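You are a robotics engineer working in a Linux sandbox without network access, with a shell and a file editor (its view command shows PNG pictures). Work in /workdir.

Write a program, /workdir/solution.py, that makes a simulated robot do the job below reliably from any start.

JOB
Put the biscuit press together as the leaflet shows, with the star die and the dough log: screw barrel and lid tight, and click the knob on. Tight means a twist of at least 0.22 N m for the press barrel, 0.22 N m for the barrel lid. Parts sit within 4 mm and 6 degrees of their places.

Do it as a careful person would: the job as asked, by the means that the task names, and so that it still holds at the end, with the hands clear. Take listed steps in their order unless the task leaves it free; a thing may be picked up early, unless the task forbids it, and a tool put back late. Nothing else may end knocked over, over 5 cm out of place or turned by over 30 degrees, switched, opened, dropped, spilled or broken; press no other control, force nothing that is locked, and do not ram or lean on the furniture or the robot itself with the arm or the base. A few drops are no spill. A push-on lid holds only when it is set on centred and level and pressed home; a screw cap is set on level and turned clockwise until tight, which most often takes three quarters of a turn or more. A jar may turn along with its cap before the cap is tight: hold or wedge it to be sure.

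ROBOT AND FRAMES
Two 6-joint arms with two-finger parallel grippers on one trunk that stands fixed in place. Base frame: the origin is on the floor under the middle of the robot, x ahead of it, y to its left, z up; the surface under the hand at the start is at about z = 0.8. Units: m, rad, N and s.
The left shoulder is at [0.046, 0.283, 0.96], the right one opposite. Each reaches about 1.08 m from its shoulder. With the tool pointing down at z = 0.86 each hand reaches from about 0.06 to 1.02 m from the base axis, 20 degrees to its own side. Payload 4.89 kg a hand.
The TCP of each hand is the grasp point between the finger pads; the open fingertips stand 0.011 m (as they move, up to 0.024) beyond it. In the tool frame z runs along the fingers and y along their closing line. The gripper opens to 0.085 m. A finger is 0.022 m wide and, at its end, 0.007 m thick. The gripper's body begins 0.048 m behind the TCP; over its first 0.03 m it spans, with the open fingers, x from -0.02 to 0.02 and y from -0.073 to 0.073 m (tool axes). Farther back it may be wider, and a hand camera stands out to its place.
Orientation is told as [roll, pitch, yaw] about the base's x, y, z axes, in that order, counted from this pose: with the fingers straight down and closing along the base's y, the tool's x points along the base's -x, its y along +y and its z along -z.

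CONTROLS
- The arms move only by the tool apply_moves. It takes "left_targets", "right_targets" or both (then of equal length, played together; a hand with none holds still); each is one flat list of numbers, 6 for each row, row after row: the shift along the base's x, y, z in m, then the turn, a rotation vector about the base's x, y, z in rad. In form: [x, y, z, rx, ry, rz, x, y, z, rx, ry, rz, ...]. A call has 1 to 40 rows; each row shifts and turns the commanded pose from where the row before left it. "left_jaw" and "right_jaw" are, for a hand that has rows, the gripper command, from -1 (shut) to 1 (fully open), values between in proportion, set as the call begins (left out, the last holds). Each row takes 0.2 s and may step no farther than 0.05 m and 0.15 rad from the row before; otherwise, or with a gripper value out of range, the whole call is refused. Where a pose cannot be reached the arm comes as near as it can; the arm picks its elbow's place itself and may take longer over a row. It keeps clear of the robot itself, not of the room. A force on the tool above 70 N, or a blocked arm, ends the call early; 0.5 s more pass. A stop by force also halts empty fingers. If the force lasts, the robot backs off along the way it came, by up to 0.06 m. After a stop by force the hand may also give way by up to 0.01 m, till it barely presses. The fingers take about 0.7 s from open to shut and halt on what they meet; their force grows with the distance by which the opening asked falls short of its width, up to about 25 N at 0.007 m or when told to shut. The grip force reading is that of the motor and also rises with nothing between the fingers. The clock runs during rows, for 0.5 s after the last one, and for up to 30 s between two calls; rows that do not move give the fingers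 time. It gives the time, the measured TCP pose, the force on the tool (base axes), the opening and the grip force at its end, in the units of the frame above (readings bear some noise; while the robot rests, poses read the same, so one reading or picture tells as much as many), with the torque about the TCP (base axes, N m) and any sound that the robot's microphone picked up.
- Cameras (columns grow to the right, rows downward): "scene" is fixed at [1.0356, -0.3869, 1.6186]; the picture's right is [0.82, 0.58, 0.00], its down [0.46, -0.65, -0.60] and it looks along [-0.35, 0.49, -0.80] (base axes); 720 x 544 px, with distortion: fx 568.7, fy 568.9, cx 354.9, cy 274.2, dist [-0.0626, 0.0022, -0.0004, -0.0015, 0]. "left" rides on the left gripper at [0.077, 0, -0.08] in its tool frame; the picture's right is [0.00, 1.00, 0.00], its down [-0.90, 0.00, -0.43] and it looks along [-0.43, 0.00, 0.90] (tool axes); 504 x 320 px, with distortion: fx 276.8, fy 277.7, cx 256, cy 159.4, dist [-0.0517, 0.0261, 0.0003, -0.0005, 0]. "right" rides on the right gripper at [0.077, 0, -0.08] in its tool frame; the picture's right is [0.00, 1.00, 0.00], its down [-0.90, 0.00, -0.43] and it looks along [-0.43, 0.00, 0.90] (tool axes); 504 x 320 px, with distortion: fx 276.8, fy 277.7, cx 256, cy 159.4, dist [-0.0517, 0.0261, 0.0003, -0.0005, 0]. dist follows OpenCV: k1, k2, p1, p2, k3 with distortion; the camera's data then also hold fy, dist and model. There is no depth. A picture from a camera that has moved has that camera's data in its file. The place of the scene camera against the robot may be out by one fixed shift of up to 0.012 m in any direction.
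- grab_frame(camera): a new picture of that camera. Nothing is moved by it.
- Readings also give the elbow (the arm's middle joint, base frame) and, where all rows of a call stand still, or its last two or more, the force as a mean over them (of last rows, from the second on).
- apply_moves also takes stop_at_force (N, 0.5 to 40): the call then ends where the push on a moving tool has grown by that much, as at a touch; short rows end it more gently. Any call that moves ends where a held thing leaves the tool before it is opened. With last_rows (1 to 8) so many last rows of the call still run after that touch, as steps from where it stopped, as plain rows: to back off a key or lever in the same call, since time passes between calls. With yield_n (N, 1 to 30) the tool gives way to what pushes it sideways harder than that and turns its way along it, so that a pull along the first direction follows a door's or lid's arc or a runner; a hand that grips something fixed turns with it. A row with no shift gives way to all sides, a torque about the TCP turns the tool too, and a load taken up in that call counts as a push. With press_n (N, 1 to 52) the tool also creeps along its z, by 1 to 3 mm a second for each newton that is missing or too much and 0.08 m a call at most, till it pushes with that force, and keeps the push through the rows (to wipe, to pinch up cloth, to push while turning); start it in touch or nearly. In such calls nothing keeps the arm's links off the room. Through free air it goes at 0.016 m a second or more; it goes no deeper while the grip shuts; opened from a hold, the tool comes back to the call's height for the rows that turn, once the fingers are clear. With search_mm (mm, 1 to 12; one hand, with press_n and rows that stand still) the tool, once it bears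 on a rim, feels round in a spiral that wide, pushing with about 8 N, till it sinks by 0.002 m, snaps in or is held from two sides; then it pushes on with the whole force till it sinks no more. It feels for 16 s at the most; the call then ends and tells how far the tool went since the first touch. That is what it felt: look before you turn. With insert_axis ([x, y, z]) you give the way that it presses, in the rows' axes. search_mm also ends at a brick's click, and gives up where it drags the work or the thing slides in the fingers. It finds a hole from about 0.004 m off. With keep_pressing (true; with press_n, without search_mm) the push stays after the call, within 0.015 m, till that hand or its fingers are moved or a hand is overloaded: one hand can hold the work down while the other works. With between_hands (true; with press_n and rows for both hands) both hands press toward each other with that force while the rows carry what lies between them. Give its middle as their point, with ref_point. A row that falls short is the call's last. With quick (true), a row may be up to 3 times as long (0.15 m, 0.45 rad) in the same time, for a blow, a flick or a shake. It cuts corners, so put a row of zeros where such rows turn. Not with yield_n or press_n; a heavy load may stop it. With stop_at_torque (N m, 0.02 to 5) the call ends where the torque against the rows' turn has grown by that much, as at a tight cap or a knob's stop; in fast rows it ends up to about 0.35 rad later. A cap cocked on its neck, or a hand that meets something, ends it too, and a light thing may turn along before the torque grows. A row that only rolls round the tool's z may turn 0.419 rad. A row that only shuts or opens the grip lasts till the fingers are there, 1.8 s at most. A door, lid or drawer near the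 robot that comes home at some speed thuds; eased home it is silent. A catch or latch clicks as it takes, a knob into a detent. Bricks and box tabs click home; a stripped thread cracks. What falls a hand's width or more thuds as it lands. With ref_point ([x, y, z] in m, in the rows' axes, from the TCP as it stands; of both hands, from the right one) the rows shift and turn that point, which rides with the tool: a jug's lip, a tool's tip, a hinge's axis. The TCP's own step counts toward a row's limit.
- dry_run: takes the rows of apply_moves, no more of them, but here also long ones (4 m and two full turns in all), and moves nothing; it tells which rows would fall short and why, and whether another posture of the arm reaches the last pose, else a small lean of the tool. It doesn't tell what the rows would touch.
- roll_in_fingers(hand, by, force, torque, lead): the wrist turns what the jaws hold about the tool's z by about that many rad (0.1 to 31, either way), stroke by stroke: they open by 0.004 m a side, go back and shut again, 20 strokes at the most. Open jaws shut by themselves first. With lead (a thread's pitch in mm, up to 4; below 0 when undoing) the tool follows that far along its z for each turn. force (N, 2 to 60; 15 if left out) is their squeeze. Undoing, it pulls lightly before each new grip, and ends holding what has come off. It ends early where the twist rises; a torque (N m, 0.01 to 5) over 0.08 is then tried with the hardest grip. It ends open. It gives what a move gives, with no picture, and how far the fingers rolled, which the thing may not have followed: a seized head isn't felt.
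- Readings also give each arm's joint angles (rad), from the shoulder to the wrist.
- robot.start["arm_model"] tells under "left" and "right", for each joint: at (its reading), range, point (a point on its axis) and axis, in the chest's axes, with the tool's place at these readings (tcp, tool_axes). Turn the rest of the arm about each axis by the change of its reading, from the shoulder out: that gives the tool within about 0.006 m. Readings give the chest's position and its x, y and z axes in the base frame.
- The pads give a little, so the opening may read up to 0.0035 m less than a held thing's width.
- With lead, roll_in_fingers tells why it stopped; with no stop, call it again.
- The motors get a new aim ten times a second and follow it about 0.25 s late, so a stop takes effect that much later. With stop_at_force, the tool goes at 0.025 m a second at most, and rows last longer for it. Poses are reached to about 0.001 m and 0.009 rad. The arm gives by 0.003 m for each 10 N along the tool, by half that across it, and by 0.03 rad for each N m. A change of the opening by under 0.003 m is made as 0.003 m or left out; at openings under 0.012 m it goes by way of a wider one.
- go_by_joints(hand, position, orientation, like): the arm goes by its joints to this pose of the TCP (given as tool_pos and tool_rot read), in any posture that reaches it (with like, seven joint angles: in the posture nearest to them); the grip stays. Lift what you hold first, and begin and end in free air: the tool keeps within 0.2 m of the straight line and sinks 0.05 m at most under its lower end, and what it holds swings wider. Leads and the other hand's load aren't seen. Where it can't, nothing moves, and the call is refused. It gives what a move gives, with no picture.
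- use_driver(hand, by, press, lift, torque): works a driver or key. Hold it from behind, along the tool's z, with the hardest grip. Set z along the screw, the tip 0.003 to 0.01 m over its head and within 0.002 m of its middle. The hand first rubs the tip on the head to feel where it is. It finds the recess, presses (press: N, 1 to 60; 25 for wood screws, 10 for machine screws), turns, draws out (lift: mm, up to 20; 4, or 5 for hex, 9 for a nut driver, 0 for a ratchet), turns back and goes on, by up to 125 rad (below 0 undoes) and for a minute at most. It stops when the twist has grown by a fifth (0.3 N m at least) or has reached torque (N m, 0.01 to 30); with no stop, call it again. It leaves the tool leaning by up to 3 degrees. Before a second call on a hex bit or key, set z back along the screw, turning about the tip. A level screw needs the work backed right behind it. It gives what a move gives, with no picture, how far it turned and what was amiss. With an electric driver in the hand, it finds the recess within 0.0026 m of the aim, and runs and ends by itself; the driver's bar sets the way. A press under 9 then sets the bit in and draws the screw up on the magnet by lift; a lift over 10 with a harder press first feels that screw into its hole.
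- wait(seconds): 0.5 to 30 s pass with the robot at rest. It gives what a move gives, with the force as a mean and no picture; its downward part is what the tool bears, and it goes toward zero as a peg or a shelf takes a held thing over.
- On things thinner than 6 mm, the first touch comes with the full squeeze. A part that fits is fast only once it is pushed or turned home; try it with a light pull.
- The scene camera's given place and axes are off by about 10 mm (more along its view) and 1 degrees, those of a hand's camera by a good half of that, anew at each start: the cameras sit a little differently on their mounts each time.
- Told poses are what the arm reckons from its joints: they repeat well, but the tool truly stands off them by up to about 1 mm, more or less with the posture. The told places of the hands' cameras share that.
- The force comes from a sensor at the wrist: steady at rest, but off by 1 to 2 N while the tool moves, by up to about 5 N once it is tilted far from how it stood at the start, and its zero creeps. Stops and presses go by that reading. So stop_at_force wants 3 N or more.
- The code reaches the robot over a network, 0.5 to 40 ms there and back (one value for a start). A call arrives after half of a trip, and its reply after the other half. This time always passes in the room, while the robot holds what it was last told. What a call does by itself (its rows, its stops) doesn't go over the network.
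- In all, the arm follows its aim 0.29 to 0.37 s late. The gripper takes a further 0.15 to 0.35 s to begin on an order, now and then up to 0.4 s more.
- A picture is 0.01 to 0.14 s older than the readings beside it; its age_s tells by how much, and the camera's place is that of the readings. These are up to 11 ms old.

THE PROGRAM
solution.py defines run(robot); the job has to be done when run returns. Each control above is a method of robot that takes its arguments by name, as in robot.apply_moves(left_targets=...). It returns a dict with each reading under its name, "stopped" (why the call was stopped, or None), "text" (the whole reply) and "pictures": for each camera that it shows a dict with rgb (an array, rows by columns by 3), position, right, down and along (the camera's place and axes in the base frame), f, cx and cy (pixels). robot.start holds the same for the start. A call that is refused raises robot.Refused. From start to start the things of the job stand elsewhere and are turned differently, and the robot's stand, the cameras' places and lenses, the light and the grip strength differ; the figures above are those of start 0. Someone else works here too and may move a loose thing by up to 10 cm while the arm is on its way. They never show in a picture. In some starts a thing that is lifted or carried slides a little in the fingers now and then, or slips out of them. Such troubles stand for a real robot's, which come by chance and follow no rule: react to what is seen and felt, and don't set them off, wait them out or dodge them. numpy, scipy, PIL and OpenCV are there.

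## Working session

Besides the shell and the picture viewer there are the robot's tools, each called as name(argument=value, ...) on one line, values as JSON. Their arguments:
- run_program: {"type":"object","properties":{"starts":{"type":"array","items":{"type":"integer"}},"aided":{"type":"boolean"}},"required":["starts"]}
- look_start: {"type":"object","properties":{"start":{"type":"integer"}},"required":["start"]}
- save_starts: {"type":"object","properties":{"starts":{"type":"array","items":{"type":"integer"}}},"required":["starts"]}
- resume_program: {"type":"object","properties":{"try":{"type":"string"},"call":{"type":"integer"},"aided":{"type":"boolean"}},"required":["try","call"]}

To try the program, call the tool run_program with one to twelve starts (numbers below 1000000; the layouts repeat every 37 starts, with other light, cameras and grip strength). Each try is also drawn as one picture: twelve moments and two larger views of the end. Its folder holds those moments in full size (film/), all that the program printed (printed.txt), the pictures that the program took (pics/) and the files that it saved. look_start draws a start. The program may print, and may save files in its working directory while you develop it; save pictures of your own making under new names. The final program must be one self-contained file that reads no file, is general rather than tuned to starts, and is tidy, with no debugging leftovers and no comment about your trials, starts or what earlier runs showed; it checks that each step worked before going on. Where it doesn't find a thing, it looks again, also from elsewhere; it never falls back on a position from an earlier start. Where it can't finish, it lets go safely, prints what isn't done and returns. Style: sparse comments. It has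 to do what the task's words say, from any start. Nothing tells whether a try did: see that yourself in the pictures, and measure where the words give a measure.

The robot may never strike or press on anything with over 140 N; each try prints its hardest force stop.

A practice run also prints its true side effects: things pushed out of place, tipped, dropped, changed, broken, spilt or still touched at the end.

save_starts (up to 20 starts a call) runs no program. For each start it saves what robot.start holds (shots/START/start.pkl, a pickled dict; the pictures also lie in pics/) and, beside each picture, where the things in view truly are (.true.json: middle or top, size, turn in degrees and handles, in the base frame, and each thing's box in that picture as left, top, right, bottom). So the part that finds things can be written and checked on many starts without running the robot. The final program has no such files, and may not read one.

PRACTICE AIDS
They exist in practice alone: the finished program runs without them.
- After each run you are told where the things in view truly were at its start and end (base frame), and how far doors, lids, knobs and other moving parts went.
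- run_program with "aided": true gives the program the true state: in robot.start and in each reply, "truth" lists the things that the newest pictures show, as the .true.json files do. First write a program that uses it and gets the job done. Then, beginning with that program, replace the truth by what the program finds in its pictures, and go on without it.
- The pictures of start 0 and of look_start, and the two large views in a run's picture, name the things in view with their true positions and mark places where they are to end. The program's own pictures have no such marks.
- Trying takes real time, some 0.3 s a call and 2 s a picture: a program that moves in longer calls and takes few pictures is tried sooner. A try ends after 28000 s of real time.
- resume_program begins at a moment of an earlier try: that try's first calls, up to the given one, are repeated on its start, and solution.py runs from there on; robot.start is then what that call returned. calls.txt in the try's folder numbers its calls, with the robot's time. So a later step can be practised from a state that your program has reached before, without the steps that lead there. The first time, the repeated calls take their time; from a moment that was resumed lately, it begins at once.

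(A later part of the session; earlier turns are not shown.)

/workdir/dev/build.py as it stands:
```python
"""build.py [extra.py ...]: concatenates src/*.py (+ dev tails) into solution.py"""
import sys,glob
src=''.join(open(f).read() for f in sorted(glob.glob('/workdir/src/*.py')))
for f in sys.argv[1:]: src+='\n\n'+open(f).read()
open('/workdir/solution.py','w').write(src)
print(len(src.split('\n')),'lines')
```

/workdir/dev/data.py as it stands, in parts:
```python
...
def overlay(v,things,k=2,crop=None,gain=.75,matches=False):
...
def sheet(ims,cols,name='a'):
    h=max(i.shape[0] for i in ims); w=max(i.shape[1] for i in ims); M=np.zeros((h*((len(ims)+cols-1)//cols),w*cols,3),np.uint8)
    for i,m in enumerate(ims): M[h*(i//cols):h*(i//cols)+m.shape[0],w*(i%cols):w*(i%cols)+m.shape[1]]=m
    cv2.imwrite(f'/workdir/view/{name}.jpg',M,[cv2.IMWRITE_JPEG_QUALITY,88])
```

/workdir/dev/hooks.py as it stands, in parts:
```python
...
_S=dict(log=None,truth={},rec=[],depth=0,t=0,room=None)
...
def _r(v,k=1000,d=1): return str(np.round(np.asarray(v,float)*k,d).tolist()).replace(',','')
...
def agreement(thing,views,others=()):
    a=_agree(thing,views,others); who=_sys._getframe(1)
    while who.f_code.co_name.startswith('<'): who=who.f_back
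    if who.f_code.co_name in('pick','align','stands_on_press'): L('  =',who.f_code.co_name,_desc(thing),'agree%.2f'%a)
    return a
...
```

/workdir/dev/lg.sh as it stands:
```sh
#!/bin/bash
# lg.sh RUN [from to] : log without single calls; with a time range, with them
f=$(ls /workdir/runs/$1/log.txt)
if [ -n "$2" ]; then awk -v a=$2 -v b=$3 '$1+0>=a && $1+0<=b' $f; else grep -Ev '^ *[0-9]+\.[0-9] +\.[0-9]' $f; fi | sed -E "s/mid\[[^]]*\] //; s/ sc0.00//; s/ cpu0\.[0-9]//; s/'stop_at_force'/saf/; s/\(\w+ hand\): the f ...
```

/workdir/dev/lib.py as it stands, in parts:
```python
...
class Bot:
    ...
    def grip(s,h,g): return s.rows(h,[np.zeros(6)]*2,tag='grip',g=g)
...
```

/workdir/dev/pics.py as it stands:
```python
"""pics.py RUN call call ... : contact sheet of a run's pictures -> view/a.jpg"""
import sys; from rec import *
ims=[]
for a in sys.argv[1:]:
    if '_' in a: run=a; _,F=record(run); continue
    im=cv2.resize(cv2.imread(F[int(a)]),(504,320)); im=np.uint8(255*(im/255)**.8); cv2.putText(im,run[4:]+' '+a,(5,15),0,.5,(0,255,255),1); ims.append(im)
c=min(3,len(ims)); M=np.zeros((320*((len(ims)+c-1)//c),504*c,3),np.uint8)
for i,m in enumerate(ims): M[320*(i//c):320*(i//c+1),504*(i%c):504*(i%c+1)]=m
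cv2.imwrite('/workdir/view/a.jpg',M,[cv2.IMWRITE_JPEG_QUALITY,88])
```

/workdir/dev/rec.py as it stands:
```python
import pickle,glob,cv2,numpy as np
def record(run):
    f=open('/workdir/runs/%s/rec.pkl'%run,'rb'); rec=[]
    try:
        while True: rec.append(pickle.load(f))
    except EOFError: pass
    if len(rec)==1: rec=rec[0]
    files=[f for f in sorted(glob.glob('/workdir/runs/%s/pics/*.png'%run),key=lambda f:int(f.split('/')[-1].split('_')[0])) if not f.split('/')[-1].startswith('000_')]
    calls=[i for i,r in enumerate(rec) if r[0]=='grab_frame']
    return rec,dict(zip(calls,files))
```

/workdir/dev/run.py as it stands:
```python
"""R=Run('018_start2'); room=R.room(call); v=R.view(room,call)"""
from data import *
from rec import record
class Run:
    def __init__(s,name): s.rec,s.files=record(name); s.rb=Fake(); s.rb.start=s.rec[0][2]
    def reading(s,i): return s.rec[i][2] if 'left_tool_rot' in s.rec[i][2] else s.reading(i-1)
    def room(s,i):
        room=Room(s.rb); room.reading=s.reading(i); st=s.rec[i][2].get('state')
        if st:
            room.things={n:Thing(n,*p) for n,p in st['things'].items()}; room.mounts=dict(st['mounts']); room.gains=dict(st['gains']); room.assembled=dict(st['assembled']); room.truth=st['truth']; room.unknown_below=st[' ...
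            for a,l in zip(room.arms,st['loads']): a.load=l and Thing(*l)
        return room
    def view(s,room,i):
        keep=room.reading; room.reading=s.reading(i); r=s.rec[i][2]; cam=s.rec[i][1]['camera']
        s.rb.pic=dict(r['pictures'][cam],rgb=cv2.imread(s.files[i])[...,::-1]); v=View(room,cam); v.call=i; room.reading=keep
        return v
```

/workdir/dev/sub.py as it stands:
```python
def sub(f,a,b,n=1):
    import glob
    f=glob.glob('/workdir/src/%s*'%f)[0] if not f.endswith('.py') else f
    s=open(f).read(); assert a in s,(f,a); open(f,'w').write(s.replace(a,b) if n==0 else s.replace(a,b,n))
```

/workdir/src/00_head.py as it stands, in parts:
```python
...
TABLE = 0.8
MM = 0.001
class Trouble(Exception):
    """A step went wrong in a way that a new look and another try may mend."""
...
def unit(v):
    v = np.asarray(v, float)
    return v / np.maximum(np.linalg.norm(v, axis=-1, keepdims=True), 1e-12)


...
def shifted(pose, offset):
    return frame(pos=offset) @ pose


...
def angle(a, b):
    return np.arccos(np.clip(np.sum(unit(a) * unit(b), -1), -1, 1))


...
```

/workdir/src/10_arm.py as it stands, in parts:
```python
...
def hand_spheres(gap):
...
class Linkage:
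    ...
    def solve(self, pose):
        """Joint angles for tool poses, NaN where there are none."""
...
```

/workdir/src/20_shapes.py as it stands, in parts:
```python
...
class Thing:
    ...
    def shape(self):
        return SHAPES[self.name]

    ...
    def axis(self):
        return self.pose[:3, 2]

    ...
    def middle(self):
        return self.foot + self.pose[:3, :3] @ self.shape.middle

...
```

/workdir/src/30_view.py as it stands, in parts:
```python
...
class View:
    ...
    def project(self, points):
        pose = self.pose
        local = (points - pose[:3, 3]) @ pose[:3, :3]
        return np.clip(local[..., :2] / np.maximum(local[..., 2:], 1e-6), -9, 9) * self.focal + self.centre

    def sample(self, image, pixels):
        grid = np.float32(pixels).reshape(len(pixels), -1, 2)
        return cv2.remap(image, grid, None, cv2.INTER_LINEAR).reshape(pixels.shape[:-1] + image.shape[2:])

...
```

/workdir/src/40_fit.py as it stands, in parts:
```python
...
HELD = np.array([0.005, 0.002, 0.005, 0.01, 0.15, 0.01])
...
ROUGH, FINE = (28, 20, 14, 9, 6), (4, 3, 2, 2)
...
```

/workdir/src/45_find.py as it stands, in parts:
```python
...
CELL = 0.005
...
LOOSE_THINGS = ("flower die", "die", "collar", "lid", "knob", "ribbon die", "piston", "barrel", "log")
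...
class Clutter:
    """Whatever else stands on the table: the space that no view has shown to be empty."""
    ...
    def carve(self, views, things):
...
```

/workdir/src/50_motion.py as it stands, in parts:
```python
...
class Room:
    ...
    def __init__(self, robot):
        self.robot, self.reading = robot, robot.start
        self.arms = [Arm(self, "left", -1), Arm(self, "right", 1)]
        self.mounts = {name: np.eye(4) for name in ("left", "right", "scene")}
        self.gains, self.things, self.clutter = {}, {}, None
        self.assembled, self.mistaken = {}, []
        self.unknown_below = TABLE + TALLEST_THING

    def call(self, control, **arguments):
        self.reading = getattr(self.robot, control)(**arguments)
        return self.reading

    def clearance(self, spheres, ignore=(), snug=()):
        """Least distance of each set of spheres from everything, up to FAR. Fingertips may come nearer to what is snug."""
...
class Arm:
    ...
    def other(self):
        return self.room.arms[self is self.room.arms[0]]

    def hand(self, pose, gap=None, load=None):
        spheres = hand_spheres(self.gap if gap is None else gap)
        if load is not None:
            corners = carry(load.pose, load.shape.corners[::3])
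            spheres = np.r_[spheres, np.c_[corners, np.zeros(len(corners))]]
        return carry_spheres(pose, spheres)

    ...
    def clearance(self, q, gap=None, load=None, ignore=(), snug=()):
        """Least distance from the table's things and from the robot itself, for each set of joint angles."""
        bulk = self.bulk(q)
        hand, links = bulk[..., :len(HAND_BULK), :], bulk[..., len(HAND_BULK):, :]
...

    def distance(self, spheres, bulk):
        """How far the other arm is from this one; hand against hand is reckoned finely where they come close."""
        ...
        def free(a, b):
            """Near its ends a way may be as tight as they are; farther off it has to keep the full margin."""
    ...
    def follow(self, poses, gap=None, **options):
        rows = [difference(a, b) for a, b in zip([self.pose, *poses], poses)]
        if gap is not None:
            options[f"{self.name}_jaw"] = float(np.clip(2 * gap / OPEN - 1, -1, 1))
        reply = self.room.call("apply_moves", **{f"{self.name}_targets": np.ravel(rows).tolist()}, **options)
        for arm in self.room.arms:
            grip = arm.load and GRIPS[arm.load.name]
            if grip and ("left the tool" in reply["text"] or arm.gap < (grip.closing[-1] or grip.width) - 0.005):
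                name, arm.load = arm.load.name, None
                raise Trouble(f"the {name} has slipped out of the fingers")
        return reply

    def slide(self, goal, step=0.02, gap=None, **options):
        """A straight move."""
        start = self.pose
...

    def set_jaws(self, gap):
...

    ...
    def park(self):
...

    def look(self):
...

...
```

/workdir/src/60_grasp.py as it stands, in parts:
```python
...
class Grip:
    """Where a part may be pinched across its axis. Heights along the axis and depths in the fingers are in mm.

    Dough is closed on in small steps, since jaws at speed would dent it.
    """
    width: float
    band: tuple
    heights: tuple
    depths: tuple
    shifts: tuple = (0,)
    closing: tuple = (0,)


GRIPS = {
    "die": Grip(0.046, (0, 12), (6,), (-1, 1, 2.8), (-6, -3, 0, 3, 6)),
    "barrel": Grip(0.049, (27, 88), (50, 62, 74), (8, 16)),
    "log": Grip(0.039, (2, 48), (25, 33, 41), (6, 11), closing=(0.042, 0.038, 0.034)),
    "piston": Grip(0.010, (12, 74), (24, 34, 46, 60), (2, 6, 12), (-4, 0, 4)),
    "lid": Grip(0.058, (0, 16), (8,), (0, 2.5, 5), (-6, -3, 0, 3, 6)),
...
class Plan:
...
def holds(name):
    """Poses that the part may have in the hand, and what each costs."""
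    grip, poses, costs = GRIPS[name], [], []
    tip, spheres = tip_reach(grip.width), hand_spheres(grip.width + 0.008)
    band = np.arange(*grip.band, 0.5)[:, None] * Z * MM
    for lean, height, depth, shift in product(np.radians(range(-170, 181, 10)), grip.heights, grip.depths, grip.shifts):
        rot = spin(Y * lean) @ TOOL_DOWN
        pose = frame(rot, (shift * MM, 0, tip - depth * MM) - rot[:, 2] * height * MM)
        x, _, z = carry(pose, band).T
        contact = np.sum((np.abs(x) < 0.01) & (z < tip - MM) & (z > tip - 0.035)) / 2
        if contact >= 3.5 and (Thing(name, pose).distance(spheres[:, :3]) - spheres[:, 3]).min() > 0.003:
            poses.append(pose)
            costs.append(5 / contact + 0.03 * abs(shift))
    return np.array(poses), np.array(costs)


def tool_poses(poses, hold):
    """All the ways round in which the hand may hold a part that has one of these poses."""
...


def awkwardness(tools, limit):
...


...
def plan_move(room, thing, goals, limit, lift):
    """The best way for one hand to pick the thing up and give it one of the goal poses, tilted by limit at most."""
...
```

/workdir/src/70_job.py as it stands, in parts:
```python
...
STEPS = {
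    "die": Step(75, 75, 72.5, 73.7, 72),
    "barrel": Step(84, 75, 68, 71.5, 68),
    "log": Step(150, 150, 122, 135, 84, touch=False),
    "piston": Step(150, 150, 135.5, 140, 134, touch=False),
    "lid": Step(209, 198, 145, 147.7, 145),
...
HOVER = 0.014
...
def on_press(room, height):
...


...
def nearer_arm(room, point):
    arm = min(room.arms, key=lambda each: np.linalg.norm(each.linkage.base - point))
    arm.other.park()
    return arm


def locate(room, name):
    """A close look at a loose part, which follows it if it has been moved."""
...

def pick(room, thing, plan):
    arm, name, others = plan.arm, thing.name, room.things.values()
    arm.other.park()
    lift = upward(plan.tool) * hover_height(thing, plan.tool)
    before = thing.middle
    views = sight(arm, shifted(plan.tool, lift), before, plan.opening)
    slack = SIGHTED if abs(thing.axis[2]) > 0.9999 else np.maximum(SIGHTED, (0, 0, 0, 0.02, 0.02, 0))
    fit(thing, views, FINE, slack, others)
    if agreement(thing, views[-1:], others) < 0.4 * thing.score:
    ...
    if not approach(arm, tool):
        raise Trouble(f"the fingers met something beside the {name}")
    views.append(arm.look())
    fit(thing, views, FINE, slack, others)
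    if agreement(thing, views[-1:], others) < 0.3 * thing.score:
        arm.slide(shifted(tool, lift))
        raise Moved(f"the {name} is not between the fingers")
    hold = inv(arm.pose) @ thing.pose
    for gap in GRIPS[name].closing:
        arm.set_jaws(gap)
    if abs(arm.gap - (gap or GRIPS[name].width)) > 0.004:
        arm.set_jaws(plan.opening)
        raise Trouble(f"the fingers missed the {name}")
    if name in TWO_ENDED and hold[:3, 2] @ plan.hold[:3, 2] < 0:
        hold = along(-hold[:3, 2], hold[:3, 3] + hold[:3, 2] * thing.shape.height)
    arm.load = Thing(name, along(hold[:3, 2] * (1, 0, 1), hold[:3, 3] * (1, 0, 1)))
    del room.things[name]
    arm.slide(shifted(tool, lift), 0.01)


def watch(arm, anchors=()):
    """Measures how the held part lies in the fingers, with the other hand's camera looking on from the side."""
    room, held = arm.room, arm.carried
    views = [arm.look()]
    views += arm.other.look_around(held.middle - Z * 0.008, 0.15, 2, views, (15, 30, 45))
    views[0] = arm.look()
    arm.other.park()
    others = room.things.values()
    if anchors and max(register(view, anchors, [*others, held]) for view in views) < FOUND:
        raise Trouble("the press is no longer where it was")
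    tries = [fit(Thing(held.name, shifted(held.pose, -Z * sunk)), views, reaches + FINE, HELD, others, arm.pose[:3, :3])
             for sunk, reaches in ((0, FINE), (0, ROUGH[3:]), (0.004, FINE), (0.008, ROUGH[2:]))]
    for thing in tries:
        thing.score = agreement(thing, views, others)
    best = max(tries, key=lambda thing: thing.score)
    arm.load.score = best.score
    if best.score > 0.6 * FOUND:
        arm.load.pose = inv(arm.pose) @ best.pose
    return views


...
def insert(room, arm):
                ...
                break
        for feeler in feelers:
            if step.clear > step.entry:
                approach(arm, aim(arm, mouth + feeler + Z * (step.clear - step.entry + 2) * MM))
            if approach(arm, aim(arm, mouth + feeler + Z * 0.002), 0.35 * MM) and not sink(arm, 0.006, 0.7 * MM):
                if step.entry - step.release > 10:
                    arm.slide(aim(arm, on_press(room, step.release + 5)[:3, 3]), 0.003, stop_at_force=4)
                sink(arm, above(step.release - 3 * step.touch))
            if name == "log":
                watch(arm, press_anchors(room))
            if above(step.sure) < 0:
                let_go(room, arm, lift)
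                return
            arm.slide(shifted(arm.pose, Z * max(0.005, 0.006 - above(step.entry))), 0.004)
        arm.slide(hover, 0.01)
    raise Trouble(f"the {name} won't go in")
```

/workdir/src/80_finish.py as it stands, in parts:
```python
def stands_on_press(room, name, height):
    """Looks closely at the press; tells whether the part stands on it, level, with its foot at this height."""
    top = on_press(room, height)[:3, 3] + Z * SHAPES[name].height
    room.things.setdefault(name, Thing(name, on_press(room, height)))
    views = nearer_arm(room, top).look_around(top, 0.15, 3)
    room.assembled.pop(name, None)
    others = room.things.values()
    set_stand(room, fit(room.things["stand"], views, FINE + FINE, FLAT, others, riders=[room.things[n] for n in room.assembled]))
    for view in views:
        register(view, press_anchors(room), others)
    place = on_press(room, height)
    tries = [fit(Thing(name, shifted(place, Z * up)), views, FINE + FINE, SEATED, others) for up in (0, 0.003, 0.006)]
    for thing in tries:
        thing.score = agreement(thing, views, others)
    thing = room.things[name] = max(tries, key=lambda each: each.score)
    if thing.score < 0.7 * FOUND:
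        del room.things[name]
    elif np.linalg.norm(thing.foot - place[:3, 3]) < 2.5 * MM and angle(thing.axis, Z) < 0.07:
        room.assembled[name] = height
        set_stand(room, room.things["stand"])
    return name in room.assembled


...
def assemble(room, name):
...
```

```bash
cd /workdir/dev; python3 pics.py 020_start31 303 305 307 222 224 226 020_start14 108 112 020_start2 240
```

```text
(no output)
```

View /workdir/view/a.jpg

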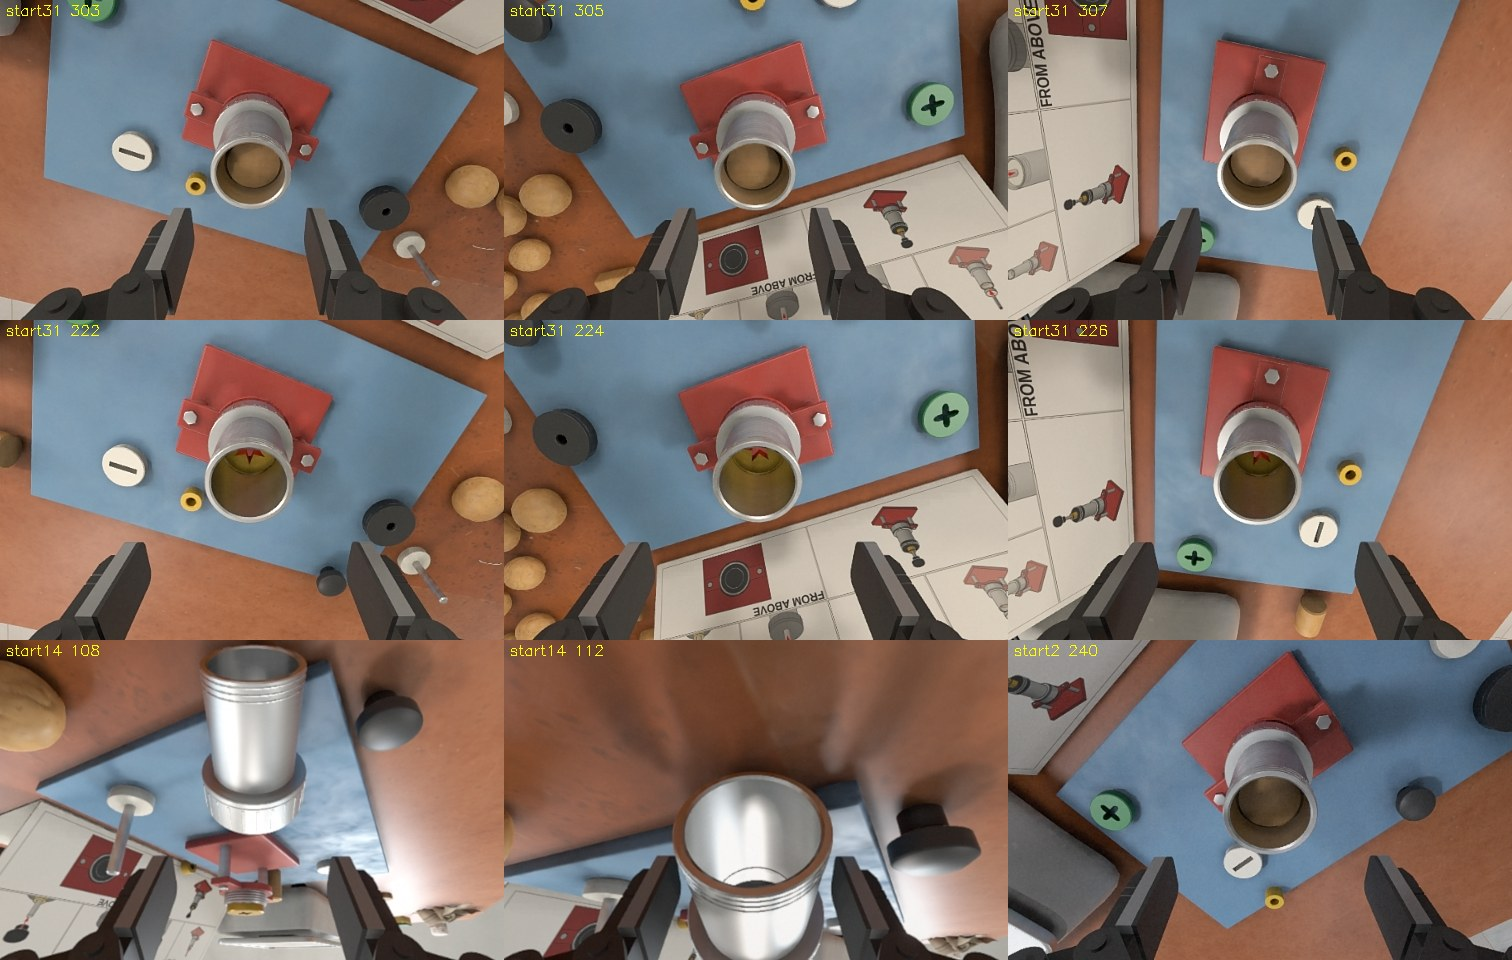

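```bash
cd /workdir; dev/lg.sh 020_start8 690 712 | grep pic; cd dev; python3 pics.py 020_start8 $(./lg.sh 020_start8 691 712 | grep pic | sed -E 's/.* \.([0-9]+) pic.*/\1/')
```

```text
 690.6 .251 pic right
 702.4 .254 pic left
 707.5 .256 pic left
 711.2 .258 pic left
```

View /workdir/view/a.jpg

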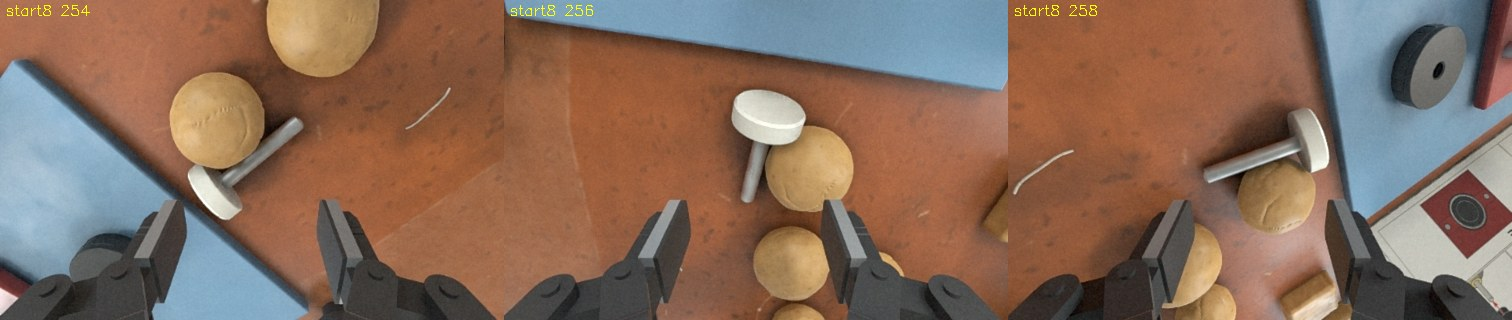

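```bash
cd /workdir/dev; cat >> run.py <<'E'
    def cluttered(s,i):
        """room at call i with the clutter carved from the first survey's views and the last three"""
        room=s.room(i); pics=[k for k in sorted(s.files) if k<=i]
        n=next((j for j,k in enumerate(pics) if s.rec[k][2]['state']['unknown']<.801),len(pics))
        room.clutter=Clutter(); first=s.room(pics[min(n,len(pics)-1)]).things
        room.clutter.carve([s.view(room,k) for k in pics[:n]],first.values())
        room.clutter.carve([s.view(room,k) for k in pics[-3:]],room.things.values())
        return room
E
cat > t5.py <<'E'
from run import *
R=Run('020_start8'); room=R.cluttered(260); t=room.things['piston']
print(t.foot,t.axis)
side=unit(np.cross(t.axis,Z)); ax=unit(t.axis*(1,1,0))
print('rows: lateral mm, cols: along mm; clutter height')
for y in range(-50,51,5):
    o=[]
    for x in range(-20,100,5):
        p=t.foot+ax*x*MM+side*y*MM; p[2]=TABLE; col=p+np.arange(.0175,.13,.005)[:,None]*Z
        d=room.clutter.distance(col); o.append('%3d'%(np.sum(d<=0.0005)*5+15) if (d<=0.0005).any() else '  .')
    print('%4d'%y,''.join(o))
E
python3 t5.py
```

```text
[0.73329519 0.1687084  0.82236592] [ 0.05236449  0.97020025 -0.23657862]
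rows: lateral mm, cols: along mm; clutter height
 -50   .  .  .  .  .  .  . 30 35 40 40 40 40 40 35 30 20  .  .  .  . 25 35 40
 -45   .  .  .  .  .  . 25 30 35 40 45 45 45 45 40 35 20  .  .  .  . 25 40 45
 -40   .  .  .  .  .  . 30 35 40 40 50 50 50 50 45 35 30 20  .  .  . 25 40 50
 -35   .  .  .  .  .  . 30 35 40 50 50 50 50 50 45 40 30 20  .  .  . 25 40 50
 -30   .  .  .  .  .  .  .  . 40 50 50 50 50 45 40 40 30 20  .  .  . 25 40 50
 -25   .  .  .  .  .  .  .  .  . 50 50 50 50 45 40 35 30 20  .  .  .  . 40 50
 -20   .  .  .  .  .  .  .  .  . 50 50 50 50 45 40 35 25  .  .  .  .  .  . 45
 -15   .  .  .  .  .  .  .  .  .  .  . 45 45 40 35 25  .  .  .  .  .  .  .  .
 -10   .  .  .  .  .  .  .  .  .  .  .  .  .  .  .  .  .  .  .  .  .  .  .  .
  -5   .  .  .  .  .  .  .  .  .  .  .  .  .  .  .  .  .  .  .  .  .  .  .  .
   0   .  .  .  .  .  .  .  .  .  .  .  .  .  .  .  .  .  .  .  .  .  .  .  .
   5   .  .  .  .  .  .  .  .  .  .  .  .  .  .  .  .  .  .  .  .  .  .  .  .
  10   .  .  .  .  .  .  .  .  .  .  .  .  .  .  .  .  .  .  .  .  .  .  .  .
  15   .  .  .  .  .  .  .  .  .  .  .  .  .  .  .  .  .  .  .  .  .  .  .  .
  20   .  .  .  .  .  .  .  .  .  .  .  .  .  .  .  .  .  .  .  .  .  .  .  .
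  25   .  .  .  .  .  .  .  .  .  .  .  .  .  .  .  .  .  .  .  .  .  .  .  .
  30   .  .  .  .  .  .  .  .  .  .  .  .  .  .  .  .  .  .  .  .  .  .  .  .
  35   .  .  .  .  .  .  .  .  .  .  .  .  .  .  .  .  .  .  .  .  .  .  .  .
  40   .  .  .  .  .  .  .  .  .  .  .  .  .  .  .  .  .  .  .  .  .  .  .  .
  45   .  .  .  .  .  .  .  .  .  .  .  .  .  .  .  .  .  .  .  .  .  .  .  .
  50   .  .  .  .  .  .  .  .  .  .  .  .  .  .  .  .  .  .  .  .  .  .  .  .
```

```bash
cd /workdir/dev; cat > t6.py <<'E'
from run import *
def cover(t,v,c='tan'):
    p=t.foot+np.linspace(.1,.9,9)[:,None]*t.shape.height*t.axis
    return v.sample(v.colours[c],v.project(p))
for name in '020_start8','020_start2','020_start14','020_start31':
    R=Run(name)
    for i in sorted(R.files):
        st=R.rec[i][2]['state']
        for k,l in enumerate(st['loads']):
            if l and l[0]=='log' and R.rec[i][1]['camera']==('left','right')[k]:
                room=R.room(i); v=R.view(room,i); t=room.arms[k].carried
                print(name,i,'%.2f'%cover(t,v).mean(),np.round(cover(t,v),1),'agree %.2f'%agreement(t,[v]))
E
python3 t6.py
```

```text
020_start8 203 1.00 [1. 1. 1. 1. 1. 1. 1. 1. 1.] agree 0.05
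020_start8 208 0.33 [1. 1. 1. 0. 0. 0. 0. 0. 0.] agree 0.01
020_start8 211 0.26 [1.  1.  0.3 0.  0.  0.  0.  0.  0. ] agree 0.01
020_start8 216 0.27 [1.  1.  0.4 0.  0.  0.  0.  0.  0. ] agree 0.00
020_start8 219 0.33 [1. 1. 1. 0. 0. 0. 0. 0. 0.] agree 0.00
020_start8 224 0.33 [1. 1. 1. 0. 0. 0. 0. 0. 0.] agree 0.01
020_start8 237 1.00 [1. 1. 1. 1. 1. 1. 1. 1. 1.] agree 0.01
020_start8 242 1.00 [1. 1. 1. 1. 1. 1. 1. 1. 1.] agree 0.02
020_start2 216 1.00 [1. 1. 1. 1. 1. 1. 1. 1. 1.] agree 0.18
020_start2 221 1.00 [1. 1. 1. 1. 1. 1. 1. 1. 1.] agree 0.17
020_start2 229 1.00 [1. 1. 1. 1. 1. 1. 1. 1. 1.] agree 0.10
020_start2 234 1.00 [1. 1. 1. 1. 1. 1. 1. 1. 1.] agree 0.12
020_start14 269 1.00 [1. 1. 1. 1. 1. 1. 1. 1. 1.] agree 0.18
020_start14 274 1.00 [1. 1. 1. 1. 1. 1. 1. 1. 1.] agree 0.17
020_start14 285 1.00 [1. 1. 1. 1. 1. 1. 1. 1. 1.] agree 0.08
020_start14 290 1.00 [1. 1. 1. 1. 1. 1. 1. 1. 1.] agree 0.09
020_start31 247 1.00 [1. 1. 1. 1. 1. 1. 1. 1. 1.] agree 0.07
020_start31 252 1.00 [1. 1. 1. 1. 1. 1. 1. 1. 1.] agree 0.09
020_start31 278 1.00 [1. 1. 1. 1. 1. 1. 1. 1. 1.] agree 0.14
020_start31 284 1.00 [1. 1. 1. 1. 1. 1. 1. 1. 1.] agree 0.13
020_start31 293 1.00 [1. 1. 1. 1. 1. 1. 1. 1. 1.] agree 0.09
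020_start31 298 1.00 [1. 1. 1. 1. 1. 1. 1. 1. 1.] agree 0.09
```

```bash
cd /workdir/dev; cat > t6.py <<'E'
from run import *
ims=[]
for name,calls in ('020_start2',(216,218,220)),('020_start14',(269,271,273)):
    R=Run(name); room=R.room(calls[0]); arm=[a for a in room.arms if a.load][0]; t=arm.carried
    print(name,np.round(t.middle*1000,1),room.truth['log']['centre'],np.round(room.things['stand'].foot*1000,1),room.truth['stand']['centre'])
    for i in calls:
        v=R.view(room,i); ims.append(overlay(v,[t],3,(t.middle,80)))
sheet(ims,3)
E
python3 t6.py
```

```text
020_start2 [ 710.4  120.  1001.3] [0.711, 0.119, 1.0] [710.5 119.5 812. ] [0.711, 0.119, 0.849]
020_start14 [ 760.6   19.4 1001.2] [0.76, 0.02, 1.001] [759.7  19.4 812. ] [0.76, 0.02, 0.849]
```

View /workdir/view/a.jpg

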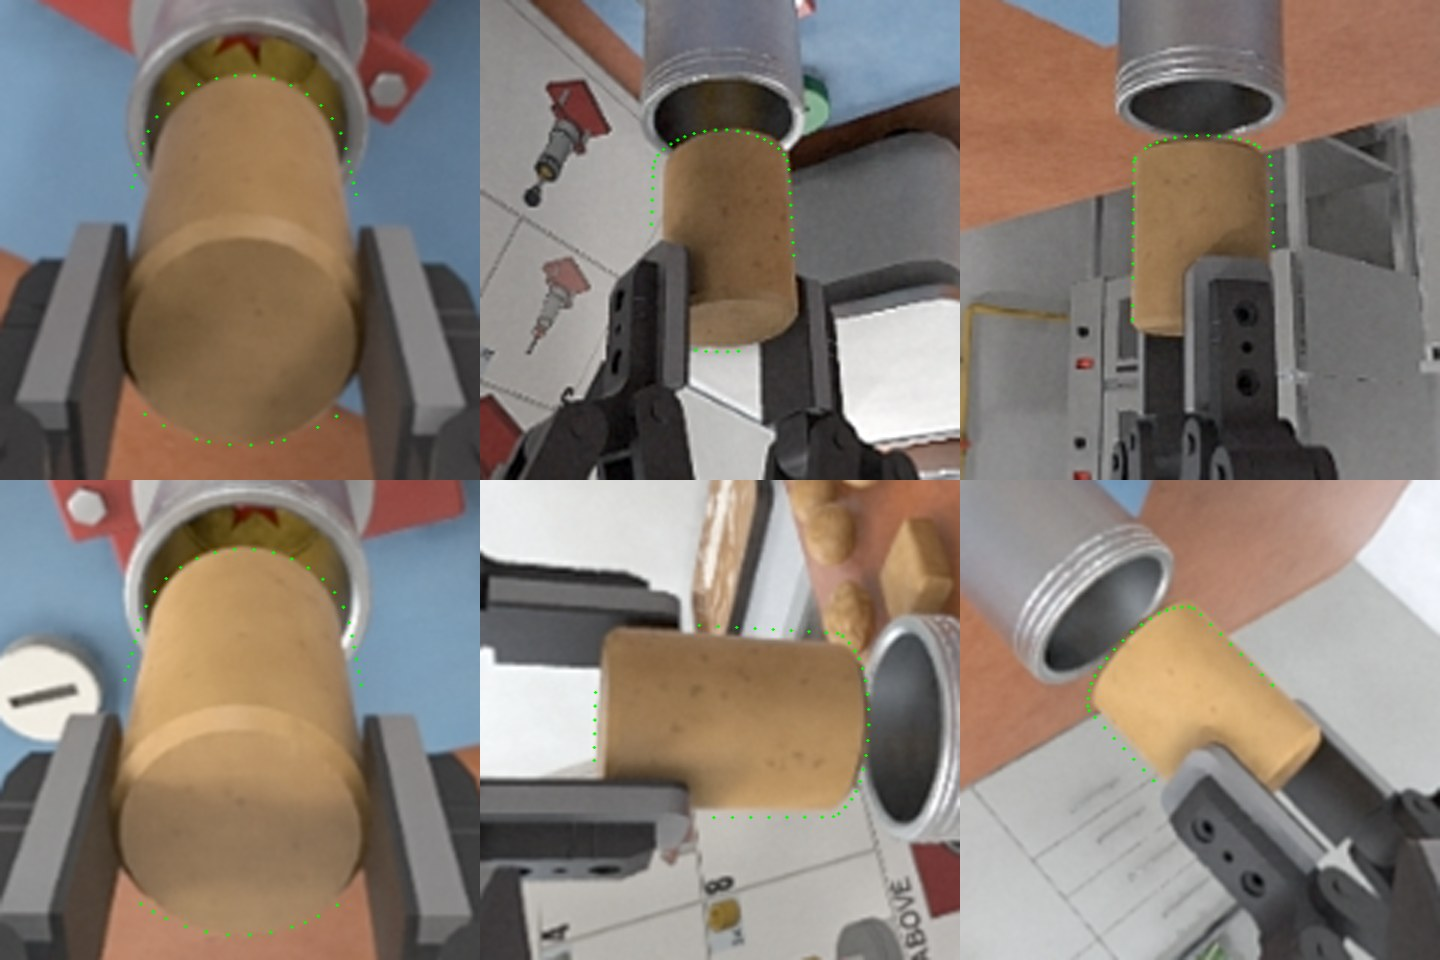

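```bash
cd /workdir/dev; python3 - <<'E'
from sub import sub
sub('60','''    """Where a part may be pinched across its axis. Heights along the axis and depths in the fingers are in mm.

    Dough is closed on in small steps, since jaws at speed would dent it.
    """''','''    """Where a part may be pinched across its axis. Heights along the axis and depths in the fingers are in mm."""''')
sub('60','''    closing: tuple = (0,)
''','')
sub('60',''', closing=(0.042, 0.038, 0.034))''',')')
sub('60','''(24, 34, 46, 60), (2, 6, 12), (-4, 0, 4))''','''(24, 34, 46, 58, 69), (2, 6, 12), (-4, 0, 4))''')
sub('60','''            costs.append(5 / contact + 0.03 * abs(shift))''','''            costs.append(5 / contact + 0.03 * abs(shift) + 0.08 * (name == "log") * abs((height - 25) * np.sin(lean)))''')
sub('50','''            grip = arm.load and GRIPS[arm.load.name]
            if grip and ("left the tool" in reply["text"] or arm.gap < (grip.closing[-1] or grip.width) - 0.005):
                name, arm.load = arm.load.name, None
                raise Trouble(f"the {name} has slipped out of the fingers")
        return reply
''','''            if arm.load and (arm.load.name != "log" or reply["stopped"]):
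                arm.check_load()
        return reply

    def check_load(self):
        """The jaws shut when a hard part is gone; dough has to be looked at."""
        held = self.carried
        if held.name == "log":
            view, core = self.look(), np.linspace(held.foot, 2 * held.middle - held.foot, 11)[1:-1]
            there = view.sample(view.colours[held.shape.colour], view.project(core)).mean() > 0.55
        else:
            there = self.gap > GRIPS[held.name].width - 0.005
        if not there:
            self.load = None
            raise Trouble(f"the {held.name} has slipped out of the fingers")
''')
sub('50','''        self.assembled, self.mistaken = {}, []
''','''        self.assembled, self.mistaken = {}, []
        self.dough_gap = 0.0368
''')
sub('70','''def pick(room, thing, plan):''','''def shut_on_dough(arm):
    """One short stroke to just under the log's width. Jaws that overrun and come back leave it a little narrower."""
    room = arm.room
    for _ in range(4):
        arm.set_jaws(room.dough_gap + 0.005)
        replies = [arm.follow([shifted(arm.pose, Z * 0.5 * MM)], room.dough_gap), room.call("wait", seconds=1)]
        if any(reply["stopped"] or abs(reply[f"{arm.name}_finger_gap"] - room.dough_gap) > 0.002 for reply in replies):
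            room.dough_gap -= MM
        elif arm.gap < room.dough_gap + 0.6 * MM:
            return


def pick(room, thing, plan):''')
sub('70','''    for gap in GRIPS[name].closing:
        arm.set_jaws(gap)
    if abs(arm.gap - (gap or GRIPS[name].width)) > 0.004:
''','''    if name == "log":
        shut_on_dough(arm)
    elif abs(arm.set_jaws(0)[f"{arm.name}_finger_gap"] - GRIPS[name].width) > 0.004:
''')
sub('70','''    arm.slide(shifted(tool, lift), 0.01)


def watch''','''    arm.slide(shifted(tool, lift), 0.01)
    arm.check_load()


def watch''')
sub('70','''    arm.other.park()
    others = room.things.values()
    if anchors''','''    arm.other.park()
    arm.check_load()
    others, slack = room.things.values(), HELD * (1, 0.1 if held.name == "log" else 1, 1, 1, 1, 1)
    if anchors''')
sub('70','reaches + FINE, HELD, others','reaches + FINE, slack, others')
sub('80','''    elif np.linalg.norm(thing.foot - place[:3, 3]) < 2.5 * MM and angle(thing.axis, Z) < 0.07:''','''    elif (np.linalg.norm(thing.middle - Thing(name, place).middle) < (0.008 if name == "log" else 0.0025)
          and (angle(thing.axis, Z) < 0.07 or name == "log")):''')
sub('hooks.py',"'agree%.2f'%a)","'agree%.2f'%a, 'rel'+_r(thing.foot-_S['room'].things['stand'].foot+thing.axis*thing.shape.middle[2]-Z*thing.shape.middle[2]) if who.f_code.co_name[0]=='s' else '')")
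E
cat > t5.py <<'E'
from run import *
R=Run('020_start8'); room=R.cluttered(260); t=room.things['piston']
for goals in upright_goals,lying_goals:
    t0=time.time(); p=plan_move(room,t,goals(room,'piston'),1.42,.04)
    print(p.cost,p.arm and (p.arm.name,p.opening,np.degrees(angle(p.tool[:3,2],-Z)),p.hold[:3,3]),time.time()-t0)
E
python3 t5.py
```

```text
inf None 6.776747465133667
inf None 15.090853929519653
```

```bash
cd /workdir/dev; cat > t5.py <<'E'
from run import *
R=Run('020_start8'); room=R.cluttered(260); t=room.things['piston']
poses,costs=holds('piston'); print(len(poses))
out=[]
for h in poses:
    tools=tool_poses([t.pose],h); tools=tools[awkwardness(tools,1.15)<np.inf]
    for tool in tools:
        for arm in room.arms:
            q=arm.linkage.solve(tool)[None]
            if np.isnan(q).any(): continue
            sp=arm.hand(tool,.018); 
            cl=(room.clutter.distance(sp[:,:3])-sp[:,3]); tb=(sp[:,2]-sp[:,3]).min()-TABLE
            out.append((min(cl.min()-.0025,tb-.0008),cl.min(),tb,arm.clearance(q,.018,None,['piston'])[0],np.degrees(angle(tool[:3,2],-Z)),np.degrees(np.arcsin(tool[2,1])),np.degrees(np.arctan2(h[0,2],-h[2,2])),((tool[:3,3]+tool[:3,2]*.02-t.foot)@t.axis),arm.name,np.round(hand_spheres(.018)[cl.argmin()]*1000)))
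out.sort(key=lambda o:-o[0])
for o in out[:12]: print(np.round(np.array(o[:4])*1000,1),np.round(o[4:7]),round(o[7]*1000),*o[8:])
E
python3 t5.py
```

```text
1002
[  -0.8    1.7    3.2 -266.8] [  4.   0. 100.] 73 left [-10. -17.   9.   1.]
[  -0.8    1.7    3.2 -266.8] [   4.    0. -100.] 73 left [10. 17.  9.  1.]
[  -1.1    2.6   -0.3 -270.3] [ 16. -15. 110.] 72 left [-10. -17.   9.   1.]
[  -1.1    2.6   -0.3 -270.3] [  16.   15. -110.] 72 left [10. 17.  9.  1.]
[  -1.5    2.7   -0.7 -270.7] [ 15. -15. 100.] 73 left [-10. -16.  23.   1.]
[  -1.5    2.7   -0.7 -270.7] [  15.   15. -100.] 73 left [10. 16. 23.  1.]
[  -1.7    0.8   -0.7 -270.7] [  4.   0. 100.] 73 left [ 15. -16. -22.   5.]
[  -1.7    0.8   -0.7 -270.7] [   4.    0. -100.] 73 left [-15.  16. -22.   5.]
[  -2.1    0.9   -1.3 -271.3] [ 21. -15. 120.] 71 left [-10. -17.   9.   1.]
[  -2.1    0.9   -1.3 -271.3] [  21.   15. -120.] 71 left [10. 17.  9.  1.]
[-2.300e+00  2.000e-01  3.500e+00 -2.665e+02] [  6.   0. 110.] 72 left [-10. -17.   9.   1.]
[-2.300e+00  2.000e-01  3.500e+00 -2.665e+02] [   6.    0. -110.] 72 left [10. 17.  9.  1.]
```

```bash
cd /workdir/dev; python3 - <<'E'
from sub import sub
sub('45','''        self.table = np.float32(ndimage.distance_transform_edt(~solid) * CELL - CELL / 2)''',
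'''        inside, outside = ndimage.distance_transform_edt(solid), ndimage.distance_transform_edt(~solid)
        self.table = np.float32(np.where(solid, 0.5 - inside, outside - 0.5) * CELL)''')
sub('45','''        return np.hypot(np.maximum(ndimage.map_coordinates(self.table, index, order=1, mode="nearest"), 0), above)''',
'''        beside = ndimage.map_coordinates(self.table, index, order=1, mode="nearest")
        return np.where(above > 0, np.hypot(np.maximum(beside, 0), above), beside)''')
sub('50','''self.clutter.distance(centres))
''','''self.clutter.distance(centres) + self.leeway)
''')
sub('50','''                free[near] = np.minimum(free[near], thing.distance(centres[near]) + allowance[near] * (thing.name in snug))
''','''                loose = thing.name in LOOSE_THINGS and thing.name not in self.assembled
                extra = allowance[near] * (thing.name in snug) + self.leeway * loose
                free[near] = np.minimum(free[near], thing.distance(centres[near]) + extra)
''')
sub('50','''        self.dough_gap = 0.0368
''','''        self.dough_gap = 0.0368
        self.leeway = 0.0
''')
sub('70','''def fetch(room, name):
    """Gets the part into a hand that can put it on the press, standing it up or moving it first if need be."""
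    step = STEPS[name]
    for _ in range(6):
        thing = locate(room, name)
        for arm in room.arms:
            arm.park()
        goal = on_press(room, step.release)[None]
        plan = plan_move(room, thing, goal, 0.62, (step.clear - step.release) * MM + HOVER)
        spots = None
        for goals in upright_goals, lying_goals:
            if plan.cost > 9 and spots is None:
                poses = goals(room, name)
                detour = plan_move(room, thing, poses, 1.42, 0.04) if len(poses) else Plan()
                if detour.cost < plan.cost - 1:
                    plan, spots = detour, poses
        if plan.arm is None:
            raise Trouble(f"neither hand can get at the {name}")
''','''def next_move(room, thing):
    """A plan to take the part to the press, or else to free spots. A part that is hemmed in may be brushed free."""
    step = STEPS[thing.name]
    for room.leeway in 0, 0.004, 0.008:
        plan = plan_move(room, thing, on_press(room, step.release)[None], 0.62, (step.clear - step.release) * MM + HOVER)
        spots = None
        for goals in upright_goals, lying_goals:
            if plan.cost > 9 and spots is None:
                poses = goals(room, thing.name)
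                detour = plan_move(room, thing, poses, 1.42, 0.04) if len(poses) else Plan()
                if detour.cost < plan.cost - 1:
                    plan, spots = detour, poses
        if plan.arm:
            break
    room.leeway = 0.0
    if plan.arm is None:
        raise Trouble(f"neither hand can get at the {thing.name}")
    return plan, spots


def fetch(room, name):
    """Gets the part into a hand that can put it on the press, standing it up or moving it first if need be."""
    for _ in range(6):
        thing = locate(room, name)
        for arm in room.arms:
            arm.park()
        plan, spots = next_move(room, thing)
''')
E
cat > t5.py <<'E'
from run import *
R=Run('020_start8'); room=R.cluttered(259); t=room.things['piston']; print(room.unknown_below)
t0=time.time(); p,s=next_move(room,t)
print(p.cost,p.arm and (p.arm.name,p.opening,np.degrees(angle(p.tool[:3,2],-Z)),p.hold[:3,3]),s[0],time.time()-t0)
E
python3 t5.py
```

```text
0.8
4.880721642531501 ('left', 0.018000000000000002, np.float64(3.6846952648205047), array([-0.07195173,  0.        ,  0.0100161 ])) [[ 0.87019911 -0.37993986 -0.31368649  0.75064113]
 [-0.37993986 -0.11212101 -0.91819093 -0.22848787]
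 [ 0.31368649  0.91819093 -0.2419219   0.83455911]
 [ 0.          0.          0.          1.        ]] 47.85241413116455
```

```bash
cd /workdir; python3 dev/build.py dev/hooks.py; cat > dev/sum.sh <<'E'
#!/bin/bash
# sum.sh NNN : one summary per run of a batch
for d in $(ls -d /workdir/runs/$1_* | sort -t t -k3 -n); do r=$(basename $d)
echo "== $r t=$(tail -1 $d/log.txt | awk '{print $1}') $(tail -2 $d/log.txt | awk '{printf "%s %d ",$2,$3}') picks=$(grep -c '> pick' $d/log.txt) watches=$(grep -c '< watch' $d/log.txt)"
grep -E ' ! ' $d/log.txt | grep -v '! assemble.*slipped' | awk '{k=$0; sub(/^ *[0-9.]+ +! [a-z_]+ /,"",k); if(k!=p) print; p=k}' | sed -E 's/ +/ /g' | cut -c1-140 | head -8
grep -A3 Traceback $d/log.txt | head -2; done
E
chmod +x dev/sum.sh; df -h /workdir | tail -1
```

```text
1777 lines
/dev/vda        252G  2.5G   79G   4% /
```

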